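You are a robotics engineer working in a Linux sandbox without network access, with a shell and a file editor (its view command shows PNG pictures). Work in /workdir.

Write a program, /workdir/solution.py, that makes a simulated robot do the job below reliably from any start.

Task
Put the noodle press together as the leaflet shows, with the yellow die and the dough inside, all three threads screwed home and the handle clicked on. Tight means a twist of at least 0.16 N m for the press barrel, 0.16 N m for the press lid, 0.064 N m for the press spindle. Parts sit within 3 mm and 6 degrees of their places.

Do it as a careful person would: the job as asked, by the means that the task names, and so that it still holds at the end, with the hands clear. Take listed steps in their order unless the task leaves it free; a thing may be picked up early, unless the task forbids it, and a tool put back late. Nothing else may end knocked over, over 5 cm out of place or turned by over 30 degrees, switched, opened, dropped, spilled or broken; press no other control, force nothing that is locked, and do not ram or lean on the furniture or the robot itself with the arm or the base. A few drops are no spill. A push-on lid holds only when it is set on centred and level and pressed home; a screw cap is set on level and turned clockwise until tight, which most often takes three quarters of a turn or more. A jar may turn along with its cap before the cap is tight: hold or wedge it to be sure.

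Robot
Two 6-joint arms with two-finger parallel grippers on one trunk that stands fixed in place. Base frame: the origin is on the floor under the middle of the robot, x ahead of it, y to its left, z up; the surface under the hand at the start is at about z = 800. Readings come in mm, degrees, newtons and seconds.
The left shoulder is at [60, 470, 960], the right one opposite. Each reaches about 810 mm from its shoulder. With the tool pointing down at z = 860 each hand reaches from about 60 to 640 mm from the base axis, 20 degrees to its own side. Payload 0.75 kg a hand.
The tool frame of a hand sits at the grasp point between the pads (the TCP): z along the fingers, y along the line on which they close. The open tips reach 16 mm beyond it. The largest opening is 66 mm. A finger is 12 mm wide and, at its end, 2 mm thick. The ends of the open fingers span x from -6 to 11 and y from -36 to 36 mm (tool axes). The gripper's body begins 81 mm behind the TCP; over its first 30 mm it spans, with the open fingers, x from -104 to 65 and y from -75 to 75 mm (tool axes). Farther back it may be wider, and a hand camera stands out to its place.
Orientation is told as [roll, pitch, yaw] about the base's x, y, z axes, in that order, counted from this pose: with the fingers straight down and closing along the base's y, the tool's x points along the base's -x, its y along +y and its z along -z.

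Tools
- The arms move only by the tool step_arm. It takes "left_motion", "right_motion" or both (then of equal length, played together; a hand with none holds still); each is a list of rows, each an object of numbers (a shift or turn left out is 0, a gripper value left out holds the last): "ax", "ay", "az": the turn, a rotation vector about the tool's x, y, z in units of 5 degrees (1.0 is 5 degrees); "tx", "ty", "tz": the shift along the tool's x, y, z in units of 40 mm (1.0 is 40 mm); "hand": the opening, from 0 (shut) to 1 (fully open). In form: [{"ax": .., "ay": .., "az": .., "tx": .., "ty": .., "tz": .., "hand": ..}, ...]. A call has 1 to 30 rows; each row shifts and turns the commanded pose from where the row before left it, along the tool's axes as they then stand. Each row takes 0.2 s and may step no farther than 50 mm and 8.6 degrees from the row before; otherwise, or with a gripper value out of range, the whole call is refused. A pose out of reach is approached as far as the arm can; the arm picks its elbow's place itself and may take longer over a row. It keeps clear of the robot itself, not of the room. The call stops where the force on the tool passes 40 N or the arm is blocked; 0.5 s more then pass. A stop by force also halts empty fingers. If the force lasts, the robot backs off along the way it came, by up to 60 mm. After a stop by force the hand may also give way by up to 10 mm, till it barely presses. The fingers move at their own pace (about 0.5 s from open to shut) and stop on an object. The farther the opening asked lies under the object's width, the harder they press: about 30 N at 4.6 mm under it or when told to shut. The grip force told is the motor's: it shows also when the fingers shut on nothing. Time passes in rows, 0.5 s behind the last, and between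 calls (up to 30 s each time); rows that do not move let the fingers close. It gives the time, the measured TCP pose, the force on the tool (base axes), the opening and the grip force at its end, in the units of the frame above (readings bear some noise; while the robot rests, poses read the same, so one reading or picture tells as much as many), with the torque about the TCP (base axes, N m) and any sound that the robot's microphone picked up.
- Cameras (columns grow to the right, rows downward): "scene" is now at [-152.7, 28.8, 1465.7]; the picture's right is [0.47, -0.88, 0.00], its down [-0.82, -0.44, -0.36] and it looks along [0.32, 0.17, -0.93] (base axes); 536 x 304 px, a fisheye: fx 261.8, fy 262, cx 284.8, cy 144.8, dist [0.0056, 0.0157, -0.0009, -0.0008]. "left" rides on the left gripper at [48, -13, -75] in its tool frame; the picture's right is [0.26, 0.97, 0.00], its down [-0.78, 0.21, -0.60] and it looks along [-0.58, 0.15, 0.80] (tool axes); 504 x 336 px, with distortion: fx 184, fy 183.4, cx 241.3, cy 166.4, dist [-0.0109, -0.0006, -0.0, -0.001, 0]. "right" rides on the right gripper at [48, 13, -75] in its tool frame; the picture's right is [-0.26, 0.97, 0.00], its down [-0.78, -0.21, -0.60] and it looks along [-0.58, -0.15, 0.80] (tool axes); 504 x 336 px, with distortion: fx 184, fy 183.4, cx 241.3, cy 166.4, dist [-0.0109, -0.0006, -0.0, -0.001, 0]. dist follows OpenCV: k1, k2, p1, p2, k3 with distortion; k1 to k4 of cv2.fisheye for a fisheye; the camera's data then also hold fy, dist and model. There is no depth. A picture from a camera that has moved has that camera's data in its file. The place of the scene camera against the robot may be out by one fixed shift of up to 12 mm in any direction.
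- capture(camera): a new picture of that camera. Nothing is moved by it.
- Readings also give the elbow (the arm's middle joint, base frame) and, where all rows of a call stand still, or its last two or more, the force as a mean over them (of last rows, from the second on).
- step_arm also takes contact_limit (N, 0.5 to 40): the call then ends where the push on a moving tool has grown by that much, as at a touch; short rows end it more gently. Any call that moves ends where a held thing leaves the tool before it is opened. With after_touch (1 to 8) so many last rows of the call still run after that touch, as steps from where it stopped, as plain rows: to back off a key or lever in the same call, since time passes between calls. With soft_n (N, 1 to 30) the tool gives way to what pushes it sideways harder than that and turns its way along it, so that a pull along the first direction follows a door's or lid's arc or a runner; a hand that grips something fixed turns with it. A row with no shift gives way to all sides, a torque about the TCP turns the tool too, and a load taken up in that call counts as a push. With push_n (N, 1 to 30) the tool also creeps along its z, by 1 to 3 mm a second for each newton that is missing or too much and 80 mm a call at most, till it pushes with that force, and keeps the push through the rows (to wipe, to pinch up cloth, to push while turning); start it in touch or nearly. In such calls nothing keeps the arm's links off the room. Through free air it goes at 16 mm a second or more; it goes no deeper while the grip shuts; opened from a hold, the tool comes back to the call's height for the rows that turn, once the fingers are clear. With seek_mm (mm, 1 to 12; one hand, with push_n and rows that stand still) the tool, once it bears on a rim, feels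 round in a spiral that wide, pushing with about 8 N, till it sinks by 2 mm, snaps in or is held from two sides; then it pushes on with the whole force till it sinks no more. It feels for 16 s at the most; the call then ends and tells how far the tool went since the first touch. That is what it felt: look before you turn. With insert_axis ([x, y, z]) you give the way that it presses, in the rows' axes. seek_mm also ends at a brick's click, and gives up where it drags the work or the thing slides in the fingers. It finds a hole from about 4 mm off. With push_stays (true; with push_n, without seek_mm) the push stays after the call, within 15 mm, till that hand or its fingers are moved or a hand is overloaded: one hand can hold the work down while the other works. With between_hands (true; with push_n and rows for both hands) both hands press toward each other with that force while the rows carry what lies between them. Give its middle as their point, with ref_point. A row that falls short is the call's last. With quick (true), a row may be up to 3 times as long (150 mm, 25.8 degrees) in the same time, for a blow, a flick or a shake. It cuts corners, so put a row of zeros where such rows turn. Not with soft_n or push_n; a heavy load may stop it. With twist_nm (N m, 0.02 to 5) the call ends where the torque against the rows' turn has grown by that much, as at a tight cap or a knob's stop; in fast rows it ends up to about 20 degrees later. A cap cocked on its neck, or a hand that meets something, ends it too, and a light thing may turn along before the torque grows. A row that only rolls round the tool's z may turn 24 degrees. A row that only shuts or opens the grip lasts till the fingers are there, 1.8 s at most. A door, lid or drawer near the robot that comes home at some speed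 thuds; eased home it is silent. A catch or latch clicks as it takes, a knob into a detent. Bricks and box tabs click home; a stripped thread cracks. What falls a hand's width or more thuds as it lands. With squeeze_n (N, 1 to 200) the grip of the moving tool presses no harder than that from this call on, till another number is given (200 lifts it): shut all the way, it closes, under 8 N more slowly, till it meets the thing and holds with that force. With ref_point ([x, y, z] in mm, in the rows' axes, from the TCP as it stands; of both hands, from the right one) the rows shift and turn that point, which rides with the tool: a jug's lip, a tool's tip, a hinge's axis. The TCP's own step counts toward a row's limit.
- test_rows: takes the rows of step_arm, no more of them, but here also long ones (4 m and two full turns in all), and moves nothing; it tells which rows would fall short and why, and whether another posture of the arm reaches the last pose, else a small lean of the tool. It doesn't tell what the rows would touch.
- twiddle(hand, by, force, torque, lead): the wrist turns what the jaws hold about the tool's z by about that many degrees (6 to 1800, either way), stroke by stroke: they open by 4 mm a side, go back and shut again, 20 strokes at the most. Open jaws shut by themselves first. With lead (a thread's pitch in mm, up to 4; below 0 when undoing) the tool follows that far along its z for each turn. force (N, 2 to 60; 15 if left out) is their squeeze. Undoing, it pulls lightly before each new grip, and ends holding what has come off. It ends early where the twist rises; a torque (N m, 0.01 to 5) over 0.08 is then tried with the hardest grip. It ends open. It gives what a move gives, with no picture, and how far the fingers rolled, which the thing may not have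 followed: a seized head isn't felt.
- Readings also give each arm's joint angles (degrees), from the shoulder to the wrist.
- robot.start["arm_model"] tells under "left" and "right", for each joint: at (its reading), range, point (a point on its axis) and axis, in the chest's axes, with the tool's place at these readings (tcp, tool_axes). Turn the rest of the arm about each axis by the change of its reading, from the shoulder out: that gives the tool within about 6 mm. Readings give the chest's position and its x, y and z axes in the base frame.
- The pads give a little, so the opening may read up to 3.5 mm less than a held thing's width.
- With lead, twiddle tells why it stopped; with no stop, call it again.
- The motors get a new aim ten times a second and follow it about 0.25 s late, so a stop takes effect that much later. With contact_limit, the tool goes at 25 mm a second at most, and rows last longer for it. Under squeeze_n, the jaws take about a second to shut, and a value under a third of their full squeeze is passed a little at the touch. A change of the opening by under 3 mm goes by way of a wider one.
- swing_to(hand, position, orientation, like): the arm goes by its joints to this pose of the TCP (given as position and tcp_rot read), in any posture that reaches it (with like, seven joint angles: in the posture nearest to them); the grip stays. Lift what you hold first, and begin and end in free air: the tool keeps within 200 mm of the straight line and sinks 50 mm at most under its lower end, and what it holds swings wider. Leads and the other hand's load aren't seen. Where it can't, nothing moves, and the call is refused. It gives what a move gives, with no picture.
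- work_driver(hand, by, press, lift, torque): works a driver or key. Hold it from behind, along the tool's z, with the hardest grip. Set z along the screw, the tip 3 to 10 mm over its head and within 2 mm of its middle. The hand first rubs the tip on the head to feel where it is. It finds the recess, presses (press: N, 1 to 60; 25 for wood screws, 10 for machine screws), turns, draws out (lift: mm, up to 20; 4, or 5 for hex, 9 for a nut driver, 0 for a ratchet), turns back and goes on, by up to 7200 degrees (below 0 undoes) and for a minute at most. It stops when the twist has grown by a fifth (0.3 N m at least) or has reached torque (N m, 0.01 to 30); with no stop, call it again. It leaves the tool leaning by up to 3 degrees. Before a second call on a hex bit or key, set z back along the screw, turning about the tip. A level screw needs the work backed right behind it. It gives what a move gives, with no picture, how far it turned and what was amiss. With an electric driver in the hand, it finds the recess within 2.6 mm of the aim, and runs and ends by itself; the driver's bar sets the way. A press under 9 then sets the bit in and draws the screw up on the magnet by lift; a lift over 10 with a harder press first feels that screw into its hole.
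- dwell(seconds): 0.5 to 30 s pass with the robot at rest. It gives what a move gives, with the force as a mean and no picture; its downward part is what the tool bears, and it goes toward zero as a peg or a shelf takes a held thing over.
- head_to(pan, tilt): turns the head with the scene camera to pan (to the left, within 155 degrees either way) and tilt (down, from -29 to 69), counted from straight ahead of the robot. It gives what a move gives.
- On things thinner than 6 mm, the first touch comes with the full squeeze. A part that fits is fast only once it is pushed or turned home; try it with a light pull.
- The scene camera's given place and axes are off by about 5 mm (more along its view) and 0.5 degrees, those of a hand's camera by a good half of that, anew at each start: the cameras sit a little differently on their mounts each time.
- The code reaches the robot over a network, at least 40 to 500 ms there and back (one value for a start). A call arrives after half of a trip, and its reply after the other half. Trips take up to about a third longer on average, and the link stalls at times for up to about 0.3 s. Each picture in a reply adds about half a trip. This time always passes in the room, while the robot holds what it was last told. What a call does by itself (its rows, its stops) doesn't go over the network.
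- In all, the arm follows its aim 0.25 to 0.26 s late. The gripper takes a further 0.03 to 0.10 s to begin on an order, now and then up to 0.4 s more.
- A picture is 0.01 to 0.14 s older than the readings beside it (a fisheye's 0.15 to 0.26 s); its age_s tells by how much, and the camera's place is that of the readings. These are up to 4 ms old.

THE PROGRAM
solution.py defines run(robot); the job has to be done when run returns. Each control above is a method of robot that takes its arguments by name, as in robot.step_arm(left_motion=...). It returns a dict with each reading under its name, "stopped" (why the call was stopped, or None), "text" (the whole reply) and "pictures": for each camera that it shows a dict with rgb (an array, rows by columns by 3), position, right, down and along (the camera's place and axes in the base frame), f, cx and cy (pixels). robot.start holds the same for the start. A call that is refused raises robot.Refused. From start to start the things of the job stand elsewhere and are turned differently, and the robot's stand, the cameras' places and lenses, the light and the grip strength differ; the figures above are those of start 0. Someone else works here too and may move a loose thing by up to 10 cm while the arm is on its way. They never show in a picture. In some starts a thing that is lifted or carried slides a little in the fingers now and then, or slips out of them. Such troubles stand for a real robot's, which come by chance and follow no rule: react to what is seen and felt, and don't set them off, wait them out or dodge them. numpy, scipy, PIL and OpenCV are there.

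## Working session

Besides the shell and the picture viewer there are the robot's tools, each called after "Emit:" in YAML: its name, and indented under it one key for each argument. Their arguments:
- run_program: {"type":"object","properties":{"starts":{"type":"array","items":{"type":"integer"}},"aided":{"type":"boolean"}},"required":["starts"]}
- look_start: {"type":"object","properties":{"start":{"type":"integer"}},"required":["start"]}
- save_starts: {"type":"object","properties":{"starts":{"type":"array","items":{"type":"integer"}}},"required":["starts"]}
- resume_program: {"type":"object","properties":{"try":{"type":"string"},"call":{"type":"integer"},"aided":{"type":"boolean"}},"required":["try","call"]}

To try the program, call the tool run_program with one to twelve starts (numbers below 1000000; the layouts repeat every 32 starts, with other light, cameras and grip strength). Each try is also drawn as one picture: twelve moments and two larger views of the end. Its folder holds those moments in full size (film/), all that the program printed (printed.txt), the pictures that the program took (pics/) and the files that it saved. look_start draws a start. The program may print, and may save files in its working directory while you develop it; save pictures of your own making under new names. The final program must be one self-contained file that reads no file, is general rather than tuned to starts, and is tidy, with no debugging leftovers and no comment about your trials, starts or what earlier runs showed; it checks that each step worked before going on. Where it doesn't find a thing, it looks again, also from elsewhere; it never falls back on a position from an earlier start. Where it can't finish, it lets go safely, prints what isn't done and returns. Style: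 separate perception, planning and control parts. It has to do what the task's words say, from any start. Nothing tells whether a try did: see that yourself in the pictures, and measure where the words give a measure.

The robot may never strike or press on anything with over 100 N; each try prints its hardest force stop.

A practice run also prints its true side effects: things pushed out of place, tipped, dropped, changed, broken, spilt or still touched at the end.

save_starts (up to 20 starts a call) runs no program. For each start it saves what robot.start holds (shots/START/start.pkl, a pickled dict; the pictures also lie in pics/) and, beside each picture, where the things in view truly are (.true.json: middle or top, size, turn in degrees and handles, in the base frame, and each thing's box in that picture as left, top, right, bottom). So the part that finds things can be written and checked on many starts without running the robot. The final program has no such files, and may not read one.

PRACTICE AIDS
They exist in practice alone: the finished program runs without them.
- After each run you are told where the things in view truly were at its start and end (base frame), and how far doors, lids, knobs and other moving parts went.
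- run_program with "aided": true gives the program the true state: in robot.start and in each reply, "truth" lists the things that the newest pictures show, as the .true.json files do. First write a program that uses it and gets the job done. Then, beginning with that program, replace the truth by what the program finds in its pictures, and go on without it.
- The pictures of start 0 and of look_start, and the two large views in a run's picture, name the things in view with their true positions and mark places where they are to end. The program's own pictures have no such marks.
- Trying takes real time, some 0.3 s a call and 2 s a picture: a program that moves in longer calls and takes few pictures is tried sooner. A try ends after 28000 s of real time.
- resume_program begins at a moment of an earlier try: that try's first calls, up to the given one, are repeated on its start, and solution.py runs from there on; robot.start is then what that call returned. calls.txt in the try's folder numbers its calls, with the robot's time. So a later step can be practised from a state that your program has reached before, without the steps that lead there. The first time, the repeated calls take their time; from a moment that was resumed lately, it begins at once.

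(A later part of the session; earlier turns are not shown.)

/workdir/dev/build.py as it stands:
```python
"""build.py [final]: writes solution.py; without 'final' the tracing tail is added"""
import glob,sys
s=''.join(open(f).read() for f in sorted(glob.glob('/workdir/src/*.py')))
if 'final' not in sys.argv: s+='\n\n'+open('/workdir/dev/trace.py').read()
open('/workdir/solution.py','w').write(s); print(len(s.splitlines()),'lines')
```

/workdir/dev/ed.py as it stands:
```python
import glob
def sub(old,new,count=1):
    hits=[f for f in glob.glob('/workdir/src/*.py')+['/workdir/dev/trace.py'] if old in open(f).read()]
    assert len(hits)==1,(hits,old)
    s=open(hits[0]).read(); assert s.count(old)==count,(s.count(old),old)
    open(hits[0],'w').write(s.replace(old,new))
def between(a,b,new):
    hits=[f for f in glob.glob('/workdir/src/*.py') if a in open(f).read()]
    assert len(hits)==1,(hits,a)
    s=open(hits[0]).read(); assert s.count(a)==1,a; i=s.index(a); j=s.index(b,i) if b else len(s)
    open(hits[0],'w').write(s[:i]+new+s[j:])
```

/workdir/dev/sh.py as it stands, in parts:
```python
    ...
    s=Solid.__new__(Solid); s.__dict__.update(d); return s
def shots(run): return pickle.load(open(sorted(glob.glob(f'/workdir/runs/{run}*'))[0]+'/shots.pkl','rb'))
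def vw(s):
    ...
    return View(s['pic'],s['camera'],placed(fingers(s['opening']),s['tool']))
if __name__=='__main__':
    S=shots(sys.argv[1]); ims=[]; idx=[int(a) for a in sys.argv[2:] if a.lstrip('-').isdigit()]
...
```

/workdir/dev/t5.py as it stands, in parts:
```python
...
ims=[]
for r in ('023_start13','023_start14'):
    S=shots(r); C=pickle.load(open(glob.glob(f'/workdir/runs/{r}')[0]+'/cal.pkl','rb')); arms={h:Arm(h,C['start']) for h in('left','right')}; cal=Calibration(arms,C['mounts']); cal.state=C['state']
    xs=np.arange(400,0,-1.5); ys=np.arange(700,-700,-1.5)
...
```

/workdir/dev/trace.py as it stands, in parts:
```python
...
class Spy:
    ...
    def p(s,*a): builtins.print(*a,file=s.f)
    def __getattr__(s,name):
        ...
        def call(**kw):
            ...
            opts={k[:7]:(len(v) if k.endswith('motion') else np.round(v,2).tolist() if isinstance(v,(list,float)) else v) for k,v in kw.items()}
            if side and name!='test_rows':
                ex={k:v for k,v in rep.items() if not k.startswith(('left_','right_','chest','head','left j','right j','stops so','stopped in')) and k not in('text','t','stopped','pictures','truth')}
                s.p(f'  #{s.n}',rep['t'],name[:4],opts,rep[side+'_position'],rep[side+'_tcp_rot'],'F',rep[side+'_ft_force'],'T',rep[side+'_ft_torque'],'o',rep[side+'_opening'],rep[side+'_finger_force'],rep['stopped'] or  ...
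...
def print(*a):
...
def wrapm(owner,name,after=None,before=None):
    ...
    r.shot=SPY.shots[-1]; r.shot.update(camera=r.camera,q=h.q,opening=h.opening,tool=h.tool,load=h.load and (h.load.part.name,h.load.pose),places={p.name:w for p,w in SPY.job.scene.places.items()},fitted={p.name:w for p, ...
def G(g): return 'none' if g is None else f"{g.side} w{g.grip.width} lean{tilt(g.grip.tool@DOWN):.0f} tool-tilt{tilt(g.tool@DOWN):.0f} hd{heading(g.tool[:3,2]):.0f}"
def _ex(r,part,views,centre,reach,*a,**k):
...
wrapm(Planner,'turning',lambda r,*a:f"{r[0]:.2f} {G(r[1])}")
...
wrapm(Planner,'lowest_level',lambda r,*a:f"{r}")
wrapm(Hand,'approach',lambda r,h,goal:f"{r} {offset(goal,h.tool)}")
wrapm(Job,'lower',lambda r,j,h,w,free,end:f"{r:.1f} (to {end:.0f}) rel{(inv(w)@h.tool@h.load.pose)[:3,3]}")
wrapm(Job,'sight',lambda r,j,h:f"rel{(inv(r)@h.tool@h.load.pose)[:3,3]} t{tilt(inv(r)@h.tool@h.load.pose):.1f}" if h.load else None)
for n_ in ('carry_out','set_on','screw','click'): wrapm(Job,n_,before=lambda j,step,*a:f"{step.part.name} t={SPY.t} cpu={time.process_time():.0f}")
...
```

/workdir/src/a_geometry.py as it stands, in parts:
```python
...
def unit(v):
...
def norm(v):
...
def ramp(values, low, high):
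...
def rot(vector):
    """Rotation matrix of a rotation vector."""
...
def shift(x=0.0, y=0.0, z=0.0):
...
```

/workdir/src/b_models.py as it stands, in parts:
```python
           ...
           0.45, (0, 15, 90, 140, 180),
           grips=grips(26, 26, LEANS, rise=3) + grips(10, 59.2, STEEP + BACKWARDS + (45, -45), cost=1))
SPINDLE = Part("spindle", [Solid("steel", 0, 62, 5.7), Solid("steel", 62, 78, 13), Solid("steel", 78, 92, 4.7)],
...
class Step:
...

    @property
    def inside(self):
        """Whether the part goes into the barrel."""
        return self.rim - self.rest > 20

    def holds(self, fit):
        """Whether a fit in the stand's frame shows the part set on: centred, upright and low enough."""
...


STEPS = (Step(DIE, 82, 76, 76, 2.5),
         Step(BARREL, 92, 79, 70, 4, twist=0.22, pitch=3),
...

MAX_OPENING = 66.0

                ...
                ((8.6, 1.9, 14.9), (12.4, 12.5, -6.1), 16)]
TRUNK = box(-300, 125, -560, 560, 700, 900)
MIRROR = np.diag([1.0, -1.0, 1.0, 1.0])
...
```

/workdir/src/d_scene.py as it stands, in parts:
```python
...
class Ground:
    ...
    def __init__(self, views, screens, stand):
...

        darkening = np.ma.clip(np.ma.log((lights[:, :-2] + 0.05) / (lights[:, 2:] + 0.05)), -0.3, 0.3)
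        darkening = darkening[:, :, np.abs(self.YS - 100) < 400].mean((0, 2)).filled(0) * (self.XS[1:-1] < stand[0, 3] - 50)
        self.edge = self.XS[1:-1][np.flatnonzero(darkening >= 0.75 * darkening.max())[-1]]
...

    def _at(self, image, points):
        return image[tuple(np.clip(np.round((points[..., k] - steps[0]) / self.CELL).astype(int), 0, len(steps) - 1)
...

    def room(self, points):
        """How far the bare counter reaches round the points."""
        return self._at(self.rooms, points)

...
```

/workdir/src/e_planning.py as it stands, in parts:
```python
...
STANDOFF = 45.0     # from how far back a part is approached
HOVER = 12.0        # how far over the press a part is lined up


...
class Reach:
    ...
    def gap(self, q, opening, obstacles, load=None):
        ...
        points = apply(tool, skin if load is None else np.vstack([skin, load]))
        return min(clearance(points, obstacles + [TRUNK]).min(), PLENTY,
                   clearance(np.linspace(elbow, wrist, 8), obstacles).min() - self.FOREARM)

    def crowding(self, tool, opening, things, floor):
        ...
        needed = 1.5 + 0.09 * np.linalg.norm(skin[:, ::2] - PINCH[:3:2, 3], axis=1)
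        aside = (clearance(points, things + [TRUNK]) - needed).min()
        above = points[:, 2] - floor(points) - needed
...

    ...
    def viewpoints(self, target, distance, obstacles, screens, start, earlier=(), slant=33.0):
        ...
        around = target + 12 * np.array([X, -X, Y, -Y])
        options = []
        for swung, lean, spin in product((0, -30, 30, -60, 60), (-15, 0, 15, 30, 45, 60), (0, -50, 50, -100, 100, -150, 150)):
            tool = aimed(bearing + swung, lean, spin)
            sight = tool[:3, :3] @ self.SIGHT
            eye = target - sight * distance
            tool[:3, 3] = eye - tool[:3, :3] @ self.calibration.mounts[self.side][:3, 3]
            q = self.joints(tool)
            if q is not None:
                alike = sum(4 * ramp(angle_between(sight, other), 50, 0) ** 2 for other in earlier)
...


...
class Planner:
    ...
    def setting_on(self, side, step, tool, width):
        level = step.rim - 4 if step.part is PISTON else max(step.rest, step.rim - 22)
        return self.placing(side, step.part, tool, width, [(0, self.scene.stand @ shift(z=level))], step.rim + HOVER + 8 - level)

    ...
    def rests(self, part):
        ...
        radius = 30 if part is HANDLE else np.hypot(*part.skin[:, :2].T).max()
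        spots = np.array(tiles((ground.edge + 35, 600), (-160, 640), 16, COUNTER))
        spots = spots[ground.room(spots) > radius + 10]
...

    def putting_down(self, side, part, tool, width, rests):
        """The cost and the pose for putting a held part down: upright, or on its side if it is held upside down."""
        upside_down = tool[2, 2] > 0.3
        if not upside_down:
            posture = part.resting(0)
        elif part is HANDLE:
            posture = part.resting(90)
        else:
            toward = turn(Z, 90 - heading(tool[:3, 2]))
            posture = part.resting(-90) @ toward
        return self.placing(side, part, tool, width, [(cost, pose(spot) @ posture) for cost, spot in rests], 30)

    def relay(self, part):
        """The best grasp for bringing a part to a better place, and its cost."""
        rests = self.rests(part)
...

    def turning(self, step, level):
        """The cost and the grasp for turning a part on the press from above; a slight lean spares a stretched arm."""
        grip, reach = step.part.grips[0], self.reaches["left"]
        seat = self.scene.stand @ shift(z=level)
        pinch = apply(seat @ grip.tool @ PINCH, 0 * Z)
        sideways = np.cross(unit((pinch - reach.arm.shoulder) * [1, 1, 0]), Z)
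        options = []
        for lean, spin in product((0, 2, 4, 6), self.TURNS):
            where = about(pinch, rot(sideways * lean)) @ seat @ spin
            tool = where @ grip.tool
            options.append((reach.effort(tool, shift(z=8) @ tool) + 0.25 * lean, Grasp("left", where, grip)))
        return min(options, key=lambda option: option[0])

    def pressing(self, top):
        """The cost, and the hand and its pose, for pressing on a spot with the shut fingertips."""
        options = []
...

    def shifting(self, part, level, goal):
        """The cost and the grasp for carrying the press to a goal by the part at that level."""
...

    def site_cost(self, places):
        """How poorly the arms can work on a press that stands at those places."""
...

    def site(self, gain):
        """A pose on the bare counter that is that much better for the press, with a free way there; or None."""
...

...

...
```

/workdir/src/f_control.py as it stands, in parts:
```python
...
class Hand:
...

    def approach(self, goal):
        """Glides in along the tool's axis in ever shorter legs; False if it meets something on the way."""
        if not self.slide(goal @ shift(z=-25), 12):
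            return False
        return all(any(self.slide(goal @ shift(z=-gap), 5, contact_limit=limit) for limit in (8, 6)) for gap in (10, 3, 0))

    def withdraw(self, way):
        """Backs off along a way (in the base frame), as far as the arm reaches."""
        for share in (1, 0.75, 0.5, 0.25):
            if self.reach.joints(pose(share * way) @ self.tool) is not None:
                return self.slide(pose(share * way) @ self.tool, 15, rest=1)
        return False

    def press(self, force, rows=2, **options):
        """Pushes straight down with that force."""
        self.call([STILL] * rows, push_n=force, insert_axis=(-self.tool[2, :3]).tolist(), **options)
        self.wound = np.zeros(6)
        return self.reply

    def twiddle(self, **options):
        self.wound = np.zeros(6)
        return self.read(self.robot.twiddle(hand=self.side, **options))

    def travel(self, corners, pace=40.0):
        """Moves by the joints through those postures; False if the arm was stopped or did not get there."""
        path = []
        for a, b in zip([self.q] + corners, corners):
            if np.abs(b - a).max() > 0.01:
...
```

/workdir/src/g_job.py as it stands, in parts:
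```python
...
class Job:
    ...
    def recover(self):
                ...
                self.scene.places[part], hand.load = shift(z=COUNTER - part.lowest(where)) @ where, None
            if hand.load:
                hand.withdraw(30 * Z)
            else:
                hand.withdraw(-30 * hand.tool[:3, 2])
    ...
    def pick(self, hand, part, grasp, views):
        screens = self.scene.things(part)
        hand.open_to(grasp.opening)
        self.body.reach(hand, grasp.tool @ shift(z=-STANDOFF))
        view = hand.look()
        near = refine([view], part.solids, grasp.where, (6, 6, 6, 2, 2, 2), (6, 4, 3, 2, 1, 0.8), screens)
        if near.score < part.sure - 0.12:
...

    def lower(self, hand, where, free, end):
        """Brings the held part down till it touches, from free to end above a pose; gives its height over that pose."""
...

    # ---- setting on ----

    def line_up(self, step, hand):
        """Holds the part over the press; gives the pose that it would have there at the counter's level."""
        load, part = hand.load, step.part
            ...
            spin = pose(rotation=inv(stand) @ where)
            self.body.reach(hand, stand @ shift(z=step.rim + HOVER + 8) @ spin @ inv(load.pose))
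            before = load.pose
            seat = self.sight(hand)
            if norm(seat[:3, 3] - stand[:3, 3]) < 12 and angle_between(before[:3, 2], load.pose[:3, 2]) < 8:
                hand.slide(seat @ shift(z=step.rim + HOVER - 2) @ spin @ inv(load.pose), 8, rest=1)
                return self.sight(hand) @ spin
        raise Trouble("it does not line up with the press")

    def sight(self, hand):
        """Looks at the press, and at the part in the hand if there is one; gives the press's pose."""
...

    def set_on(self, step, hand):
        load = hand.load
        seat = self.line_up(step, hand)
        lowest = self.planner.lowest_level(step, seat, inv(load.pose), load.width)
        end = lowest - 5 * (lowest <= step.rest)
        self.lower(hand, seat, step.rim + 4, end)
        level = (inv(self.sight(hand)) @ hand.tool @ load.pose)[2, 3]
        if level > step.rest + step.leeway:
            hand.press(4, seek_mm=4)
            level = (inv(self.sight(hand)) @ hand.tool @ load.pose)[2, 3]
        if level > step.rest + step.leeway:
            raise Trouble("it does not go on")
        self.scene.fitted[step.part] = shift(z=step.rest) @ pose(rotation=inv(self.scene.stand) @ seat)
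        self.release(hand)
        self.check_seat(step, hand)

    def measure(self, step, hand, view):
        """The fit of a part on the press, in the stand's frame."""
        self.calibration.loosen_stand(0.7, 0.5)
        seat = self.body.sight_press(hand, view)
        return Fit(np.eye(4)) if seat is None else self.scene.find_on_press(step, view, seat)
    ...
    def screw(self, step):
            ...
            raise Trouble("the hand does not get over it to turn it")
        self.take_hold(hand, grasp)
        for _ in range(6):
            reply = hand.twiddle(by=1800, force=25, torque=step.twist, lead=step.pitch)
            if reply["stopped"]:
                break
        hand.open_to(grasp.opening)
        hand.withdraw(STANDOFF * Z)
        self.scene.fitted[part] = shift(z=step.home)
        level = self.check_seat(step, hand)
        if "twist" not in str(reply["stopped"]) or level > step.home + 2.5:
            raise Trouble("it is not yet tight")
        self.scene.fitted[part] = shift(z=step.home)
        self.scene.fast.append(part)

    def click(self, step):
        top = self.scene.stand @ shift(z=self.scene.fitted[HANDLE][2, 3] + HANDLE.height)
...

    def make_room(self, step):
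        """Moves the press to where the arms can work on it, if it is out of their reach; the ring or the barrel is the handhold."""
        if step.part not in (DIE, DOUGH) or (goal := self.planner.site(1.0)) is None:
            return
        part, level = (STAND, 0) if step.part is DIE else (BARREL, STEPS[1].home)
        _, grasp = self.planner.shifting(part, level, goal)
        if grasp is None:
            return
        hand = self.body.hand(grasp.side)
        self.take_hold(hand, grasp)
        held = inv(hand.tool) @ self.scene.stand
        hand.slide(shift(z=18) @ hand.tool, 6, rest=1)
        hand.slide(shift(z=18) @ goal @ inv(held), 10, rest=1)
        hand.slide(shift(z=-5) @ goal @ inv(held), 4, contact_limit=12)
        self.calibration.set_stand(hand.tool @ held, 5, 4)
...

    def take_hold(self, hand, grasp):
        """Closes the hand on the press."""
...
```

```bash
cd /workdir/dev; python3 - <<'EOF'
from ed import *
# robot's base
sub("TRUNK = box(-300, 125, -560, 560, 700, 900)","BASE_FRONT = 182.0\nTRUNK = [box(-300, 125, -560, 560, 700, 900), box(-300, BASE_FRONT, -620, 620, 700, 815)]")
sub("obstacles + [TRUNK]","obstacles + TRUNK")
sub("things + [TRUNK]","things + TRUNK",2)
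between("        darkening = darkening[:, :, np.abs","    def _at(",'''        between = (self.XS[1:-1] > BASE_FRONT + 10) & (self.XS[1:-1] < stand[0, 3] - 50)
        darkening = darkening[:, :, np.abs(self.YS - 100) < 400].mean((0, 2)).filled(0) * (self.XS[1:-1] < stand[0, 3] - 50)
        self.edge = max(self.XS[1:-1][np.flatnonzero(darkening >= 0.75 * darkening.max())[-1]], BASE_FRONT + 10)
        self.bright[self.XS < self.edge + 8] = 0
        self.rooms = self.CELL * cv2.distanceTransform(np.pad(1 - self.bright, 1), cv2.DIST_L2, 5)[1:-1, 1:-1]

''')
sub("        between = (self.XS[1:-1] > BASE_FRONT + 10) & (self.XS[1:-1] < stand[0, 3] - 50)\n","")
sub('''    def room(self, points):
        """How far the bare counter reaches round the points."""
        return self._at(self.rooms, points)''','''    def room(self, points, overhang=0.0):
        """How far the bare counter reaches round the points."""
        return np.minimum(self._at(self.rooms, points), points[..., 0] - self.edge + overhang)''')
# models
sub("grips=grips(26, 26, LEANS, rise=3)","grips=grips(27.5, 26, LEANS, rise=3)")
between("STEPS = (Step(DIE","MAX_OPENING = ",'''STEPS = (Step(DIE, 82, 76, 76, 3),
         Step(BARREL, 92, 79, 70, 4, twist=0.22, pitch=3),
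         Step(DOUGH, 170, 92, 92, 60),
         Step(PISTON, 170, 142, 142, 20),
         Step(LID, 170, 167, 158, 3, twist=0.22, pitch=3),
         Step(SPINDLE, 189, 187, 167, 4.5, twist=0.1, pitch=4),
         Step(HANDLE, 259, 250, 245, 6))
HANDHOLDS = {STAND: STAND.grips, BARREL: grips(28, 51.2, (0, 15, 30), frame=shift(z=70))}     # for sliding the press

''')
sub('''    def holds(self, fit):''','''    def entered(self, where, within):
        """Whether a part at that pose in the stand's frame has gone on; where its level cannot tell, it has to be centred."""
        return where[2, 3] < self.rest + self.leeway and (self.rest + self.leeway < self.rim or norm(where[:2, 3]) < within)

    def holds(self, fit):''')
# planning
between("    def putting_down(self","    def relay(self",'''    def putting_down(self, side, part, tool, width, rests):
        """The cost and the pose for putting a held part down: upright if it can be, else tipped or on its side."""
        across = unit(tool[:3, 1] * [1, 1, 0])
        tipping = np.degrees(np.arctan2(np.hypot(*part.skin[part.skin[:, 2] < 1, :2].T).max(), part.height / 2))
        goals = []
        for angle in (0, 15, -15, 30, -30, 45, -45, 90, -90, 135, -135, 180):
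            posture = turn(across, angle) @ shift(z=-part.height / 2)
            posture = shift(z=-part.lowest(posture)) @ posture
            cost = abs(angle) / 12 if abs(angle) < tipping - 8 else 5 if abs(angle) == 90 else 9
            if -0.3 > (posture @ tool)[2, 2]:
                goals += [(cost + more, pose(spot) @ posture) for more, spot in rests[:14 if angle == 0 else 4]]
        return self.placing(side, part, tool, width, goals, 30)

''')
sub('''        options = []
        for (cost, goal), spin in product(goals, self.TURNS):
            where = about(part.middle(goal), spin) @ goal
            at = where @ tool
            options.append((cost + reach.effort(shift(z=above) @ at, at, at @ shift(z=-20)), where))
        return cheapest(options, lambda where: reach.crowding(where @ tool, min(width + 8, MAX_OPENING), things,
                                                              lambda points: COUNTER + BOARD * (self.scene.ground.room(points) < 4)))
''','''
        def crowding(where):
            if part is HANDLE and clearance(apply(where, part.skin[::4]), things + TRUNK).min() < 12 and where[2, 3] < COUNTER + 50:
                return np.inf
            return reach.crowding(where @ tool, min(width + 8, MAX_OPENING), things,
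                                  lambda points: COUNTER + BOARD * (self.scene.ground.room(points, 1000) < 4))

        @lru_cache(maxsize=None)
        def best_turn(index):
            turned = [about(part.middle(goals[index][1]), spin) @ goals[index][1] for spin in self.TURNS]
            return cheapest([(reach.effort(shift(z=above) @ where @ tool, where @ tool, where @ tool @ shift(z=-20)), where)
                             for where in turned], crowding)

        cost, index = cheapest([(cost, index) for index, (cost, _) in enumerate(goals)], lambda index: best_turn(index)[0])
        return cost, None if index is None else best_turn(index)[1]
''')
sub("spots = np.array(tiles((ground.edge + 35, 600), (-160, 640), 16, COUNTER))","spots = np.array(tiles((max(ground.edge + 35, BASE_FRONT + 60), 600), (-160, 640), 16, COUNTER))")
between("    def turning(self","    def pressing(self",'''    def turning(self, step, level):
        """The cost and the grasp for turning a part on the press from above; a slight lean spares a stretched arm."""
        plain, reach = step.part.grips[0], self.reaches["left"]
        grip = Grip(pose(plain.tool[2, 3] * Z, plain.tool), plain.width, 0)
        seat = self.scene.stand @ shift(z=level)
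        pinch = apply(seat @ grip.tool, PINCH[2, 3] * Z)
        sideways = np.cross(unit((pinch - reach.arm.shoulder) * [1, 1, 0]), Z)
        options = []
        for lean, spin in product((0, 2, 4, 6), self.TURNS):
            where = about(pinch, rot(sideways * lean)) @ seat @ spin
            tool = where @ grip.tool
            options.append((reach.effort(tool, shift(z=8) @ tool) + 0.25 * lean, Grasp("left", where, grip)))
        return min(options, key=lambda option: option[0])

''')
between("    def shifting(self","    def site_cost(self","")
between("    def site(self, gain):",None,'''    def dragging(self, handhold):
        """A grasp on the press and a free way to slide it to where the arms work clearly better on it, or None."""
        stand, ground, others = self.scene.stand, self.scene.ground, self.scene.others(*self.scene.fitted)
        ways = np.array(tiles((-180, 60), (-60, 220), 5, 0))
        costs = self.site_cost(stand[:3, 3] + ways) - self.site_cost(stand[:3, 3]) + np.linalg.norm(ways, axis=1) / 200
        ways, costs = ways[costs < -1], costs[costs < -1]
        feet = STAND.skin[STAND.skin[:, 2] < 1]
        overhang = 22.0 * (np.abs(feet[:, 1]) > 40)
        feet, skin = apply(stand, feet), apply(stand, STAND.skin[::2])
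        shares = np.linspace(0, 1, 9)
        rooms = ground.room(feet + shares[:, None, None, None] * ways[:, None], overhang).min(2)
        free = (rooms >= np.minimum(rooms[0], 6)).all(0)
        costs += ramp(ground.room(feet + ways[:, None]).min(1), 8, -16)
        outline = box(-85, 85, -72, 72, 0, 300).moved(stand)
        loose = np.vstack([apply(where, part.skin[::3]) for part, where in self.scene.places.items()] + [0 * Z])

        @lru_cache(maxsize=None)
        def best_grasp(index):
            gaps = [clearance(skin + share * ways[index], others).min() for share in shares]
            apart, apart_now = (outline.distance(loose - way).min() for way in (ways[index], 0))
            if min(gaps) < min(gaps[0], 8) or apart < min(apart_now, 15):
                return np.inf, None
            options = []
            for (side, reach), spin, grip in product(self.reaches.items(), self.TURNS[::2], HANDHOLDS[handhold]):
                grasp = Grasp(side, stand @ spin, grip)
                effort = reach.effort(grasp.tool, grasp.tool @ shift(z=-STANDOFF), pose(1.2 * ways[index]) @ grasp.tool)
                options.append((0.3 * (grip.cost + effort) + 1.5 * ramp(apart, 45, 15), grasp))
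            return cheapest(options, lambda grasp: 0.3 * sum(
                self.reaches[grasp.side].crowding(pose(way) @ grasp.tool, grasp.opening, others, lambda points: COUNTER)
                for way in (0 * Z, ways[index])))

        cost, index = cheapest(list(zip(costs[free], np.flatnonzero(free))), lambda index: best_grasp(index)[0])
        return (best_grasp(index)[1], ways[index]) if cost < -0.5 else None
''')
between("    def make_room(self","    def take_hold(self",'''    def make_room(self, step):
        """Slides the press to where the arms can work on it, if they can hardly do so where it stands."""
        handhold = BARREL if BARREL in self.scene.fast else STAND
        plan = step.part not in (BARREL, HANDLE) and self.planner.dragging(handhold)
        if plan:
            grasp, way = plan
            hand = self.body.hand(grasp.side)
            self.take_hold(hand, grasp)
            self.calibration.set_stand(pose(hand.drag(way)) @ self.scene.stand, 5, 4)
            hand.open_to(grasp.opening)
            hand.withdraw(-STANDOFF * hand.tool[:3, 2])
            self.sight(hand)

''')
sub("""wrapm(Planner,'shifting',lambda r,*a:f"{r[0]:.2f} {G(r[1])}")
wrapm(Planner,'site',lambda r,s,g:f"now {s.site_cost(s.scene.stand[:3,3]):.2f} "+('stay' if r is None else f"to {r[:2,3]} y{heading(r[:3,0]):.0f} {s.site_cost(r[:3,3]):.2f}"))""",
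"""wrapm(Planner,'dragging',lambda r,s,g:None if s.site_cost(s.scene.stand[:3,3])<1 else f"now {s.site_cost(s.scene.stand[:3,3]):.2f} "+('stay' if r is None else f"by {r[1]} {s.site_cost(s.scene.stand[:3,3]+r[1]):.2f} {G(r[0])}"))""")
# control
between("    def approach(self","    def withdraw(self",'''    def approach(self, goal):
        """Glides in along the tool's axis in ever shorter legs; False if it meets something well before the goal."""
        if self.slide(goal @ shift(z=-25), 12):
            for gap in (10, 3, 0):
                leg = goal @ shift(z=-gap)
                if not self.slide(leg, 4, contact_limit=6) and (self.near(goal) or not self.slide(leg, 3, contact_limit=6)):
                    break
        return self.near(goal)

    def near(self, goal):
        return norm(offset(goal, self.tool)[:3] / [4, 5, 4.5]) < 1

    def drag(self, way):
        """Slides what the hand holds along the counter, and then lets the arm's spring relax; gives how far it went."""
        start, asked = self.tool[:3, 3], np.zeros(3)
        for _ in range(4):
            left = (start + way - self.tool[:3, 3]) * [1, 1, 0]
            if norm(left) < 4:
                break
            if not self.slide(pose(left) @ self.tool, 8, rest=1):
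                return self.tool[:3, 3] - start
            asked += left
        went = (self.tool[:3, 3] - start) * [1, 1, 0]
        self.slide(pose(went - asked) @ self.tool, 8, rest=1)
        return went

''')
# job
between("    def lower(self","    # ---- setting on",'''    def lower(self, hand, where, free, end, within=np.inf):
        """Brings the held part down till it touches, from free to end above a pose, centred over it to within that much."""
        def miss():
            return (hand.tool @ hand.load.pose - where)[:3, 3]

        def tool(height):
            return pose(where[:3, 2] * height) @ where @ inv(hand.load.pose)

        for _ in range(4):
            hand.slide(tool(free), 6)
            if norm(np.cross(miss(), where[:3, 2])) < within:
                break
        for _ in range(3):
            before = miss()[2]
            if hand.slide(tool(end), 3, contact_limit=4) or before - miss()[2] < 1:
                break
        if hand.opening < 3:
            raise Trouble("it slipped out of the fingers")

''')
sub("""lambda r,j,h,w,free,end:f"{r:.1f} (to {end:.0f}) rel""","""lambda r,j,h,w,free,end,*a:f"(to {end:.0f}) rel""")
sub("lambda r,j,h:f\"rel{","lambda r,j,h,*a,**k:f\"rel{")
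sub('''            self.body.reach(hand, stand @ shift(z=step.rim + HOVER + 8) @ spin @ inv(load.pose))
''','''            self.body.reach(hand, stand @ shift(z=step.hover) @ spin @ inv(load.pose))
''')
sub('''                hand.slide(seat @ shift(z=step.rim + HOVER - 2) @ spin @ inv(load.pose), 8, rest=1)
                return self.sight(hand) @ spin
''','''                hand.slide(seat @ shift(z=step.rim + 9) @ spin @ inv(load.pose), 8, rest=1)
                return self.sight(hand, refit=not step.inside), spin
''')
sub('''"""Holds the part over the press; gives the pose that it would have there at the counter's level."""''','''"""Holds the part over the press; gives the press's pose and the part's turn against it."""''')
sub("step.rim + HOVER + 8 - level)","step.hover - level)")
sub("HOVER = 12.0        # how far over the press a part is lined up\n","")
sub('''    def entered(self''','''    @property
    def hover(self):
        """The level at which it is lined up; a part that goes inside is hard to tell from the barrel's mouth near it."""
        return self.rim + (36 if self.inside else 20)

    def entered(self''')
sub("    def sight(self, hand):","    def sight(self, hand, refit=True):")
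sub('''        if hand.load:
            self.check_load(hand, view)
        seat''','''        if hand.load and refit:
            self.check_load(hand, view)
        seat''')
between("    def set_on(self","    def measure(self",'''    def set_on(self, step, hand):
        """Lowers the part by touch; if it lands on the rim, it is lifted and aimed anew, and at last it feels round."""
        load = hand.load
        seat, spin = self.line_up(step, hand)
        lowest = self.planner.lowest_level(step, seat @ spin, inv(load.pose), load.width)
        for attempt in range(5):
            if attempt == (1 if step.inside else 3):
                hand.press(4, seek_mm=4)
            else:
                self.lower(hand, seat @ spin, step.rim + 4, lowest - 6 * (lowest <= step.rest), 1.0)
            seat = self.sight(hand, refit=not step.inside)
            if step.entered(inv(seat) @ hand.tool @ load.pose, 1.3 + 0.3 * attempt):
                break
        else:
            raise Trouble("it does not go on")
        self.scene.fitted[step.part] = shift(z=step.rest) @ spin
        self.release(hand)
        self.check_seat(step, hand)

''')
between("        self.take_hold(hand, grasp)\n        for _ in range(6):","        hand.open_to(grasp.opening)\n        hand.withdraw(STANDOFF * Z)",'''        self.take_hold(hand, grasp)
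        upright = inv(self.scene.stand @ shift(z=self.scene.fitted[part][2, 3])) @ grasp.tool
        for _ in range(12):
            reply = hand.twiddle(by=450, force=25, torque=step.twist, lead=step.pitch)
            if reply["stopped"]:
                break
            seat = self.sight(hand)
            fit = self.scene.find_on_press(step, self.view, seat)
            if step.holds(fit):
                self.scene.fitted[part] = shift(z=fit.pose[2, 3])
                goal = seat @ self.scene.fitted[part] @ upright
                goal = goal @ turn(Z, heading((inv(goal) @ hand.tool)[:3, 0]))
                if norm(offset(goal, hand.tool)[:3]) > 2:
                    hand.slide(goal, 4)
''')
sub('''        view = hand.look()
        self.calibration.loosen_stand(0.7, 0.3)''','''        self.view = view = hand.look()
        self.calibration.loosen_stand(0.7, 0.3)''')
sub("""            if side and name!='test_rows':
""","""            if name=='twiddle' or 'push_n' in kw: open('texts.txt','a').write(f"#{s.n} {rep['text'][:1500]}\\n")
            if side and name!='test_rows':
""")
EOF
cd ..; python3 dev/build.py; python3 -c "import solution"; cat > dev/t6.py <<'EOF'
from sh import *
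def scene_of(run,i):
    d=sorted(glob.glob(f'/workdir/runs/{run}*'))[0]; S=shots(run); C=pickle.load(open(d+'/cal.pkl','rb'))
    arms={h:Arm(h,C['start']) for h in('left','right')}; cal=Calibration(arms,C['mounts']); cal.state=C['state']; s=S[i]
    cal.set_stand(s['stand'],1,1); sc=Scene(cal); P={**PART,'leaflet':LEAFLET,'holder':HOLDER}
    sc.places={P[n]:w for n,w in s['places'].items()}; sc.fitted={P[n]:w for n,w in s['fitted'].items()}; sc.fast=[P[n] for n in s['fast']]
    g=sc.ground=Ground.__new__(Ground); g.__dict__.update(C['ground']); g.edge=max(g.edge,192); g.bright[g.XS<g.edge+8]=0; g.rooms=g.CELL*cv2.distanceTransform(np.pad(1-g.bright,1),cv2.DIST_L2,5)[1:-1,1:-1]
    return sc,Planner(sc,{h:Reach(h,cal) for h in arms}),S
def G(g): return 'none' if g is None else f"{g.side} w{g.grip.width} lean{tilt(g.grip.tool@DOWN):.0f} tool-tilt{tilt(g.tool@DOWN):.0f} hd{heading(g.tool[:3,2]):.0f}"
if __name__=='__main__':
    for r in('023_start12','023_start14','023_start17'):
        sc,pl,S=scene_of(r,21)
        for h in(STAND,BARREL):
            t=time.process_time(); p=pl.dragging(h); print(r,sc.stand[:2,3],pl.site_cost(sc.stand[:3,3]),p and (G(p[0]),p[1],pl.site_cost(sc.stand[:3,3]+p[1])),time.process_time()-t)
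    sc,pl,S=scene_of('023_start13',84); t=time.process_time(); c,g=pl.relay(HANDLE); print(c,G(g),time.process_time()-t)
    c,w=pl.putting_down(g.side,HANDLE,g.grip.tool,24,pl.rests(HANDLE)); print(c,w[:3,3],tilt(w),heading(w[:3,0])); sc.places[HANDLE]=w; c,g=pl.direct(STEPS[-1]); print(c,G(g))
EOF
cd dev; OMP_NUM_THREADS=1 python3 t6.py
```

```text
2262 lines
023_start12 [459.39  96.93] 6.424933313207889 None 2.230787723
023_start12 [459.39  96.93] 6.424933313207889 None 1.8440787420000002
023_start14 [485.42  61.61] 9.349410237490307 ('left w43.4 lean15 tool-tilt15 hd-36', array([-77.5,  52.5,   0. ]), np.float64(1.732516118073538)) 0.18963637099999975
023_start14 [485.42  61.61] 9.349410237490307 ('left w51.2 lean15 tool-tilt15 hd-36', array([-77.5,  52.5,   0. ]), np.float64(1.732516118073538)) 0.15499100899999974
023_start17 [362.    51.64] 2.539550328998286 ('left w43.4 lean0 tool-tilt0 hd0', array([-67.5,   2.5,   0. ]), np.float64(0.1985441706144298)) 6.800271596999999
023_start17 [362.    51.64] 2.539550328998286 ('left w51.2 lean0 tool-tilt0 hd0', array([-67.5,   2.5,   0. ]), np.float64(0.1985441706144298)) 6.974032916999999
inf none 0.27476121300000145Traceback (most recent call last):
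  File "/workdir/dev/t6.py", line 16, in <module>
    c,w=pl.putting_down(g.side,HANDLE,g.grip.tool,24,pl.rests(HANDLE)); print(c,w[:3,3],tilt(w),heading(w[:3,0])); sc.places[HANDLE]=w; c,g=pl.direct(STEPS[-1]); print(c,G(g))
                        ^^^^^^
AttributeError: 'NoneType' object has no attribute 'side'
```

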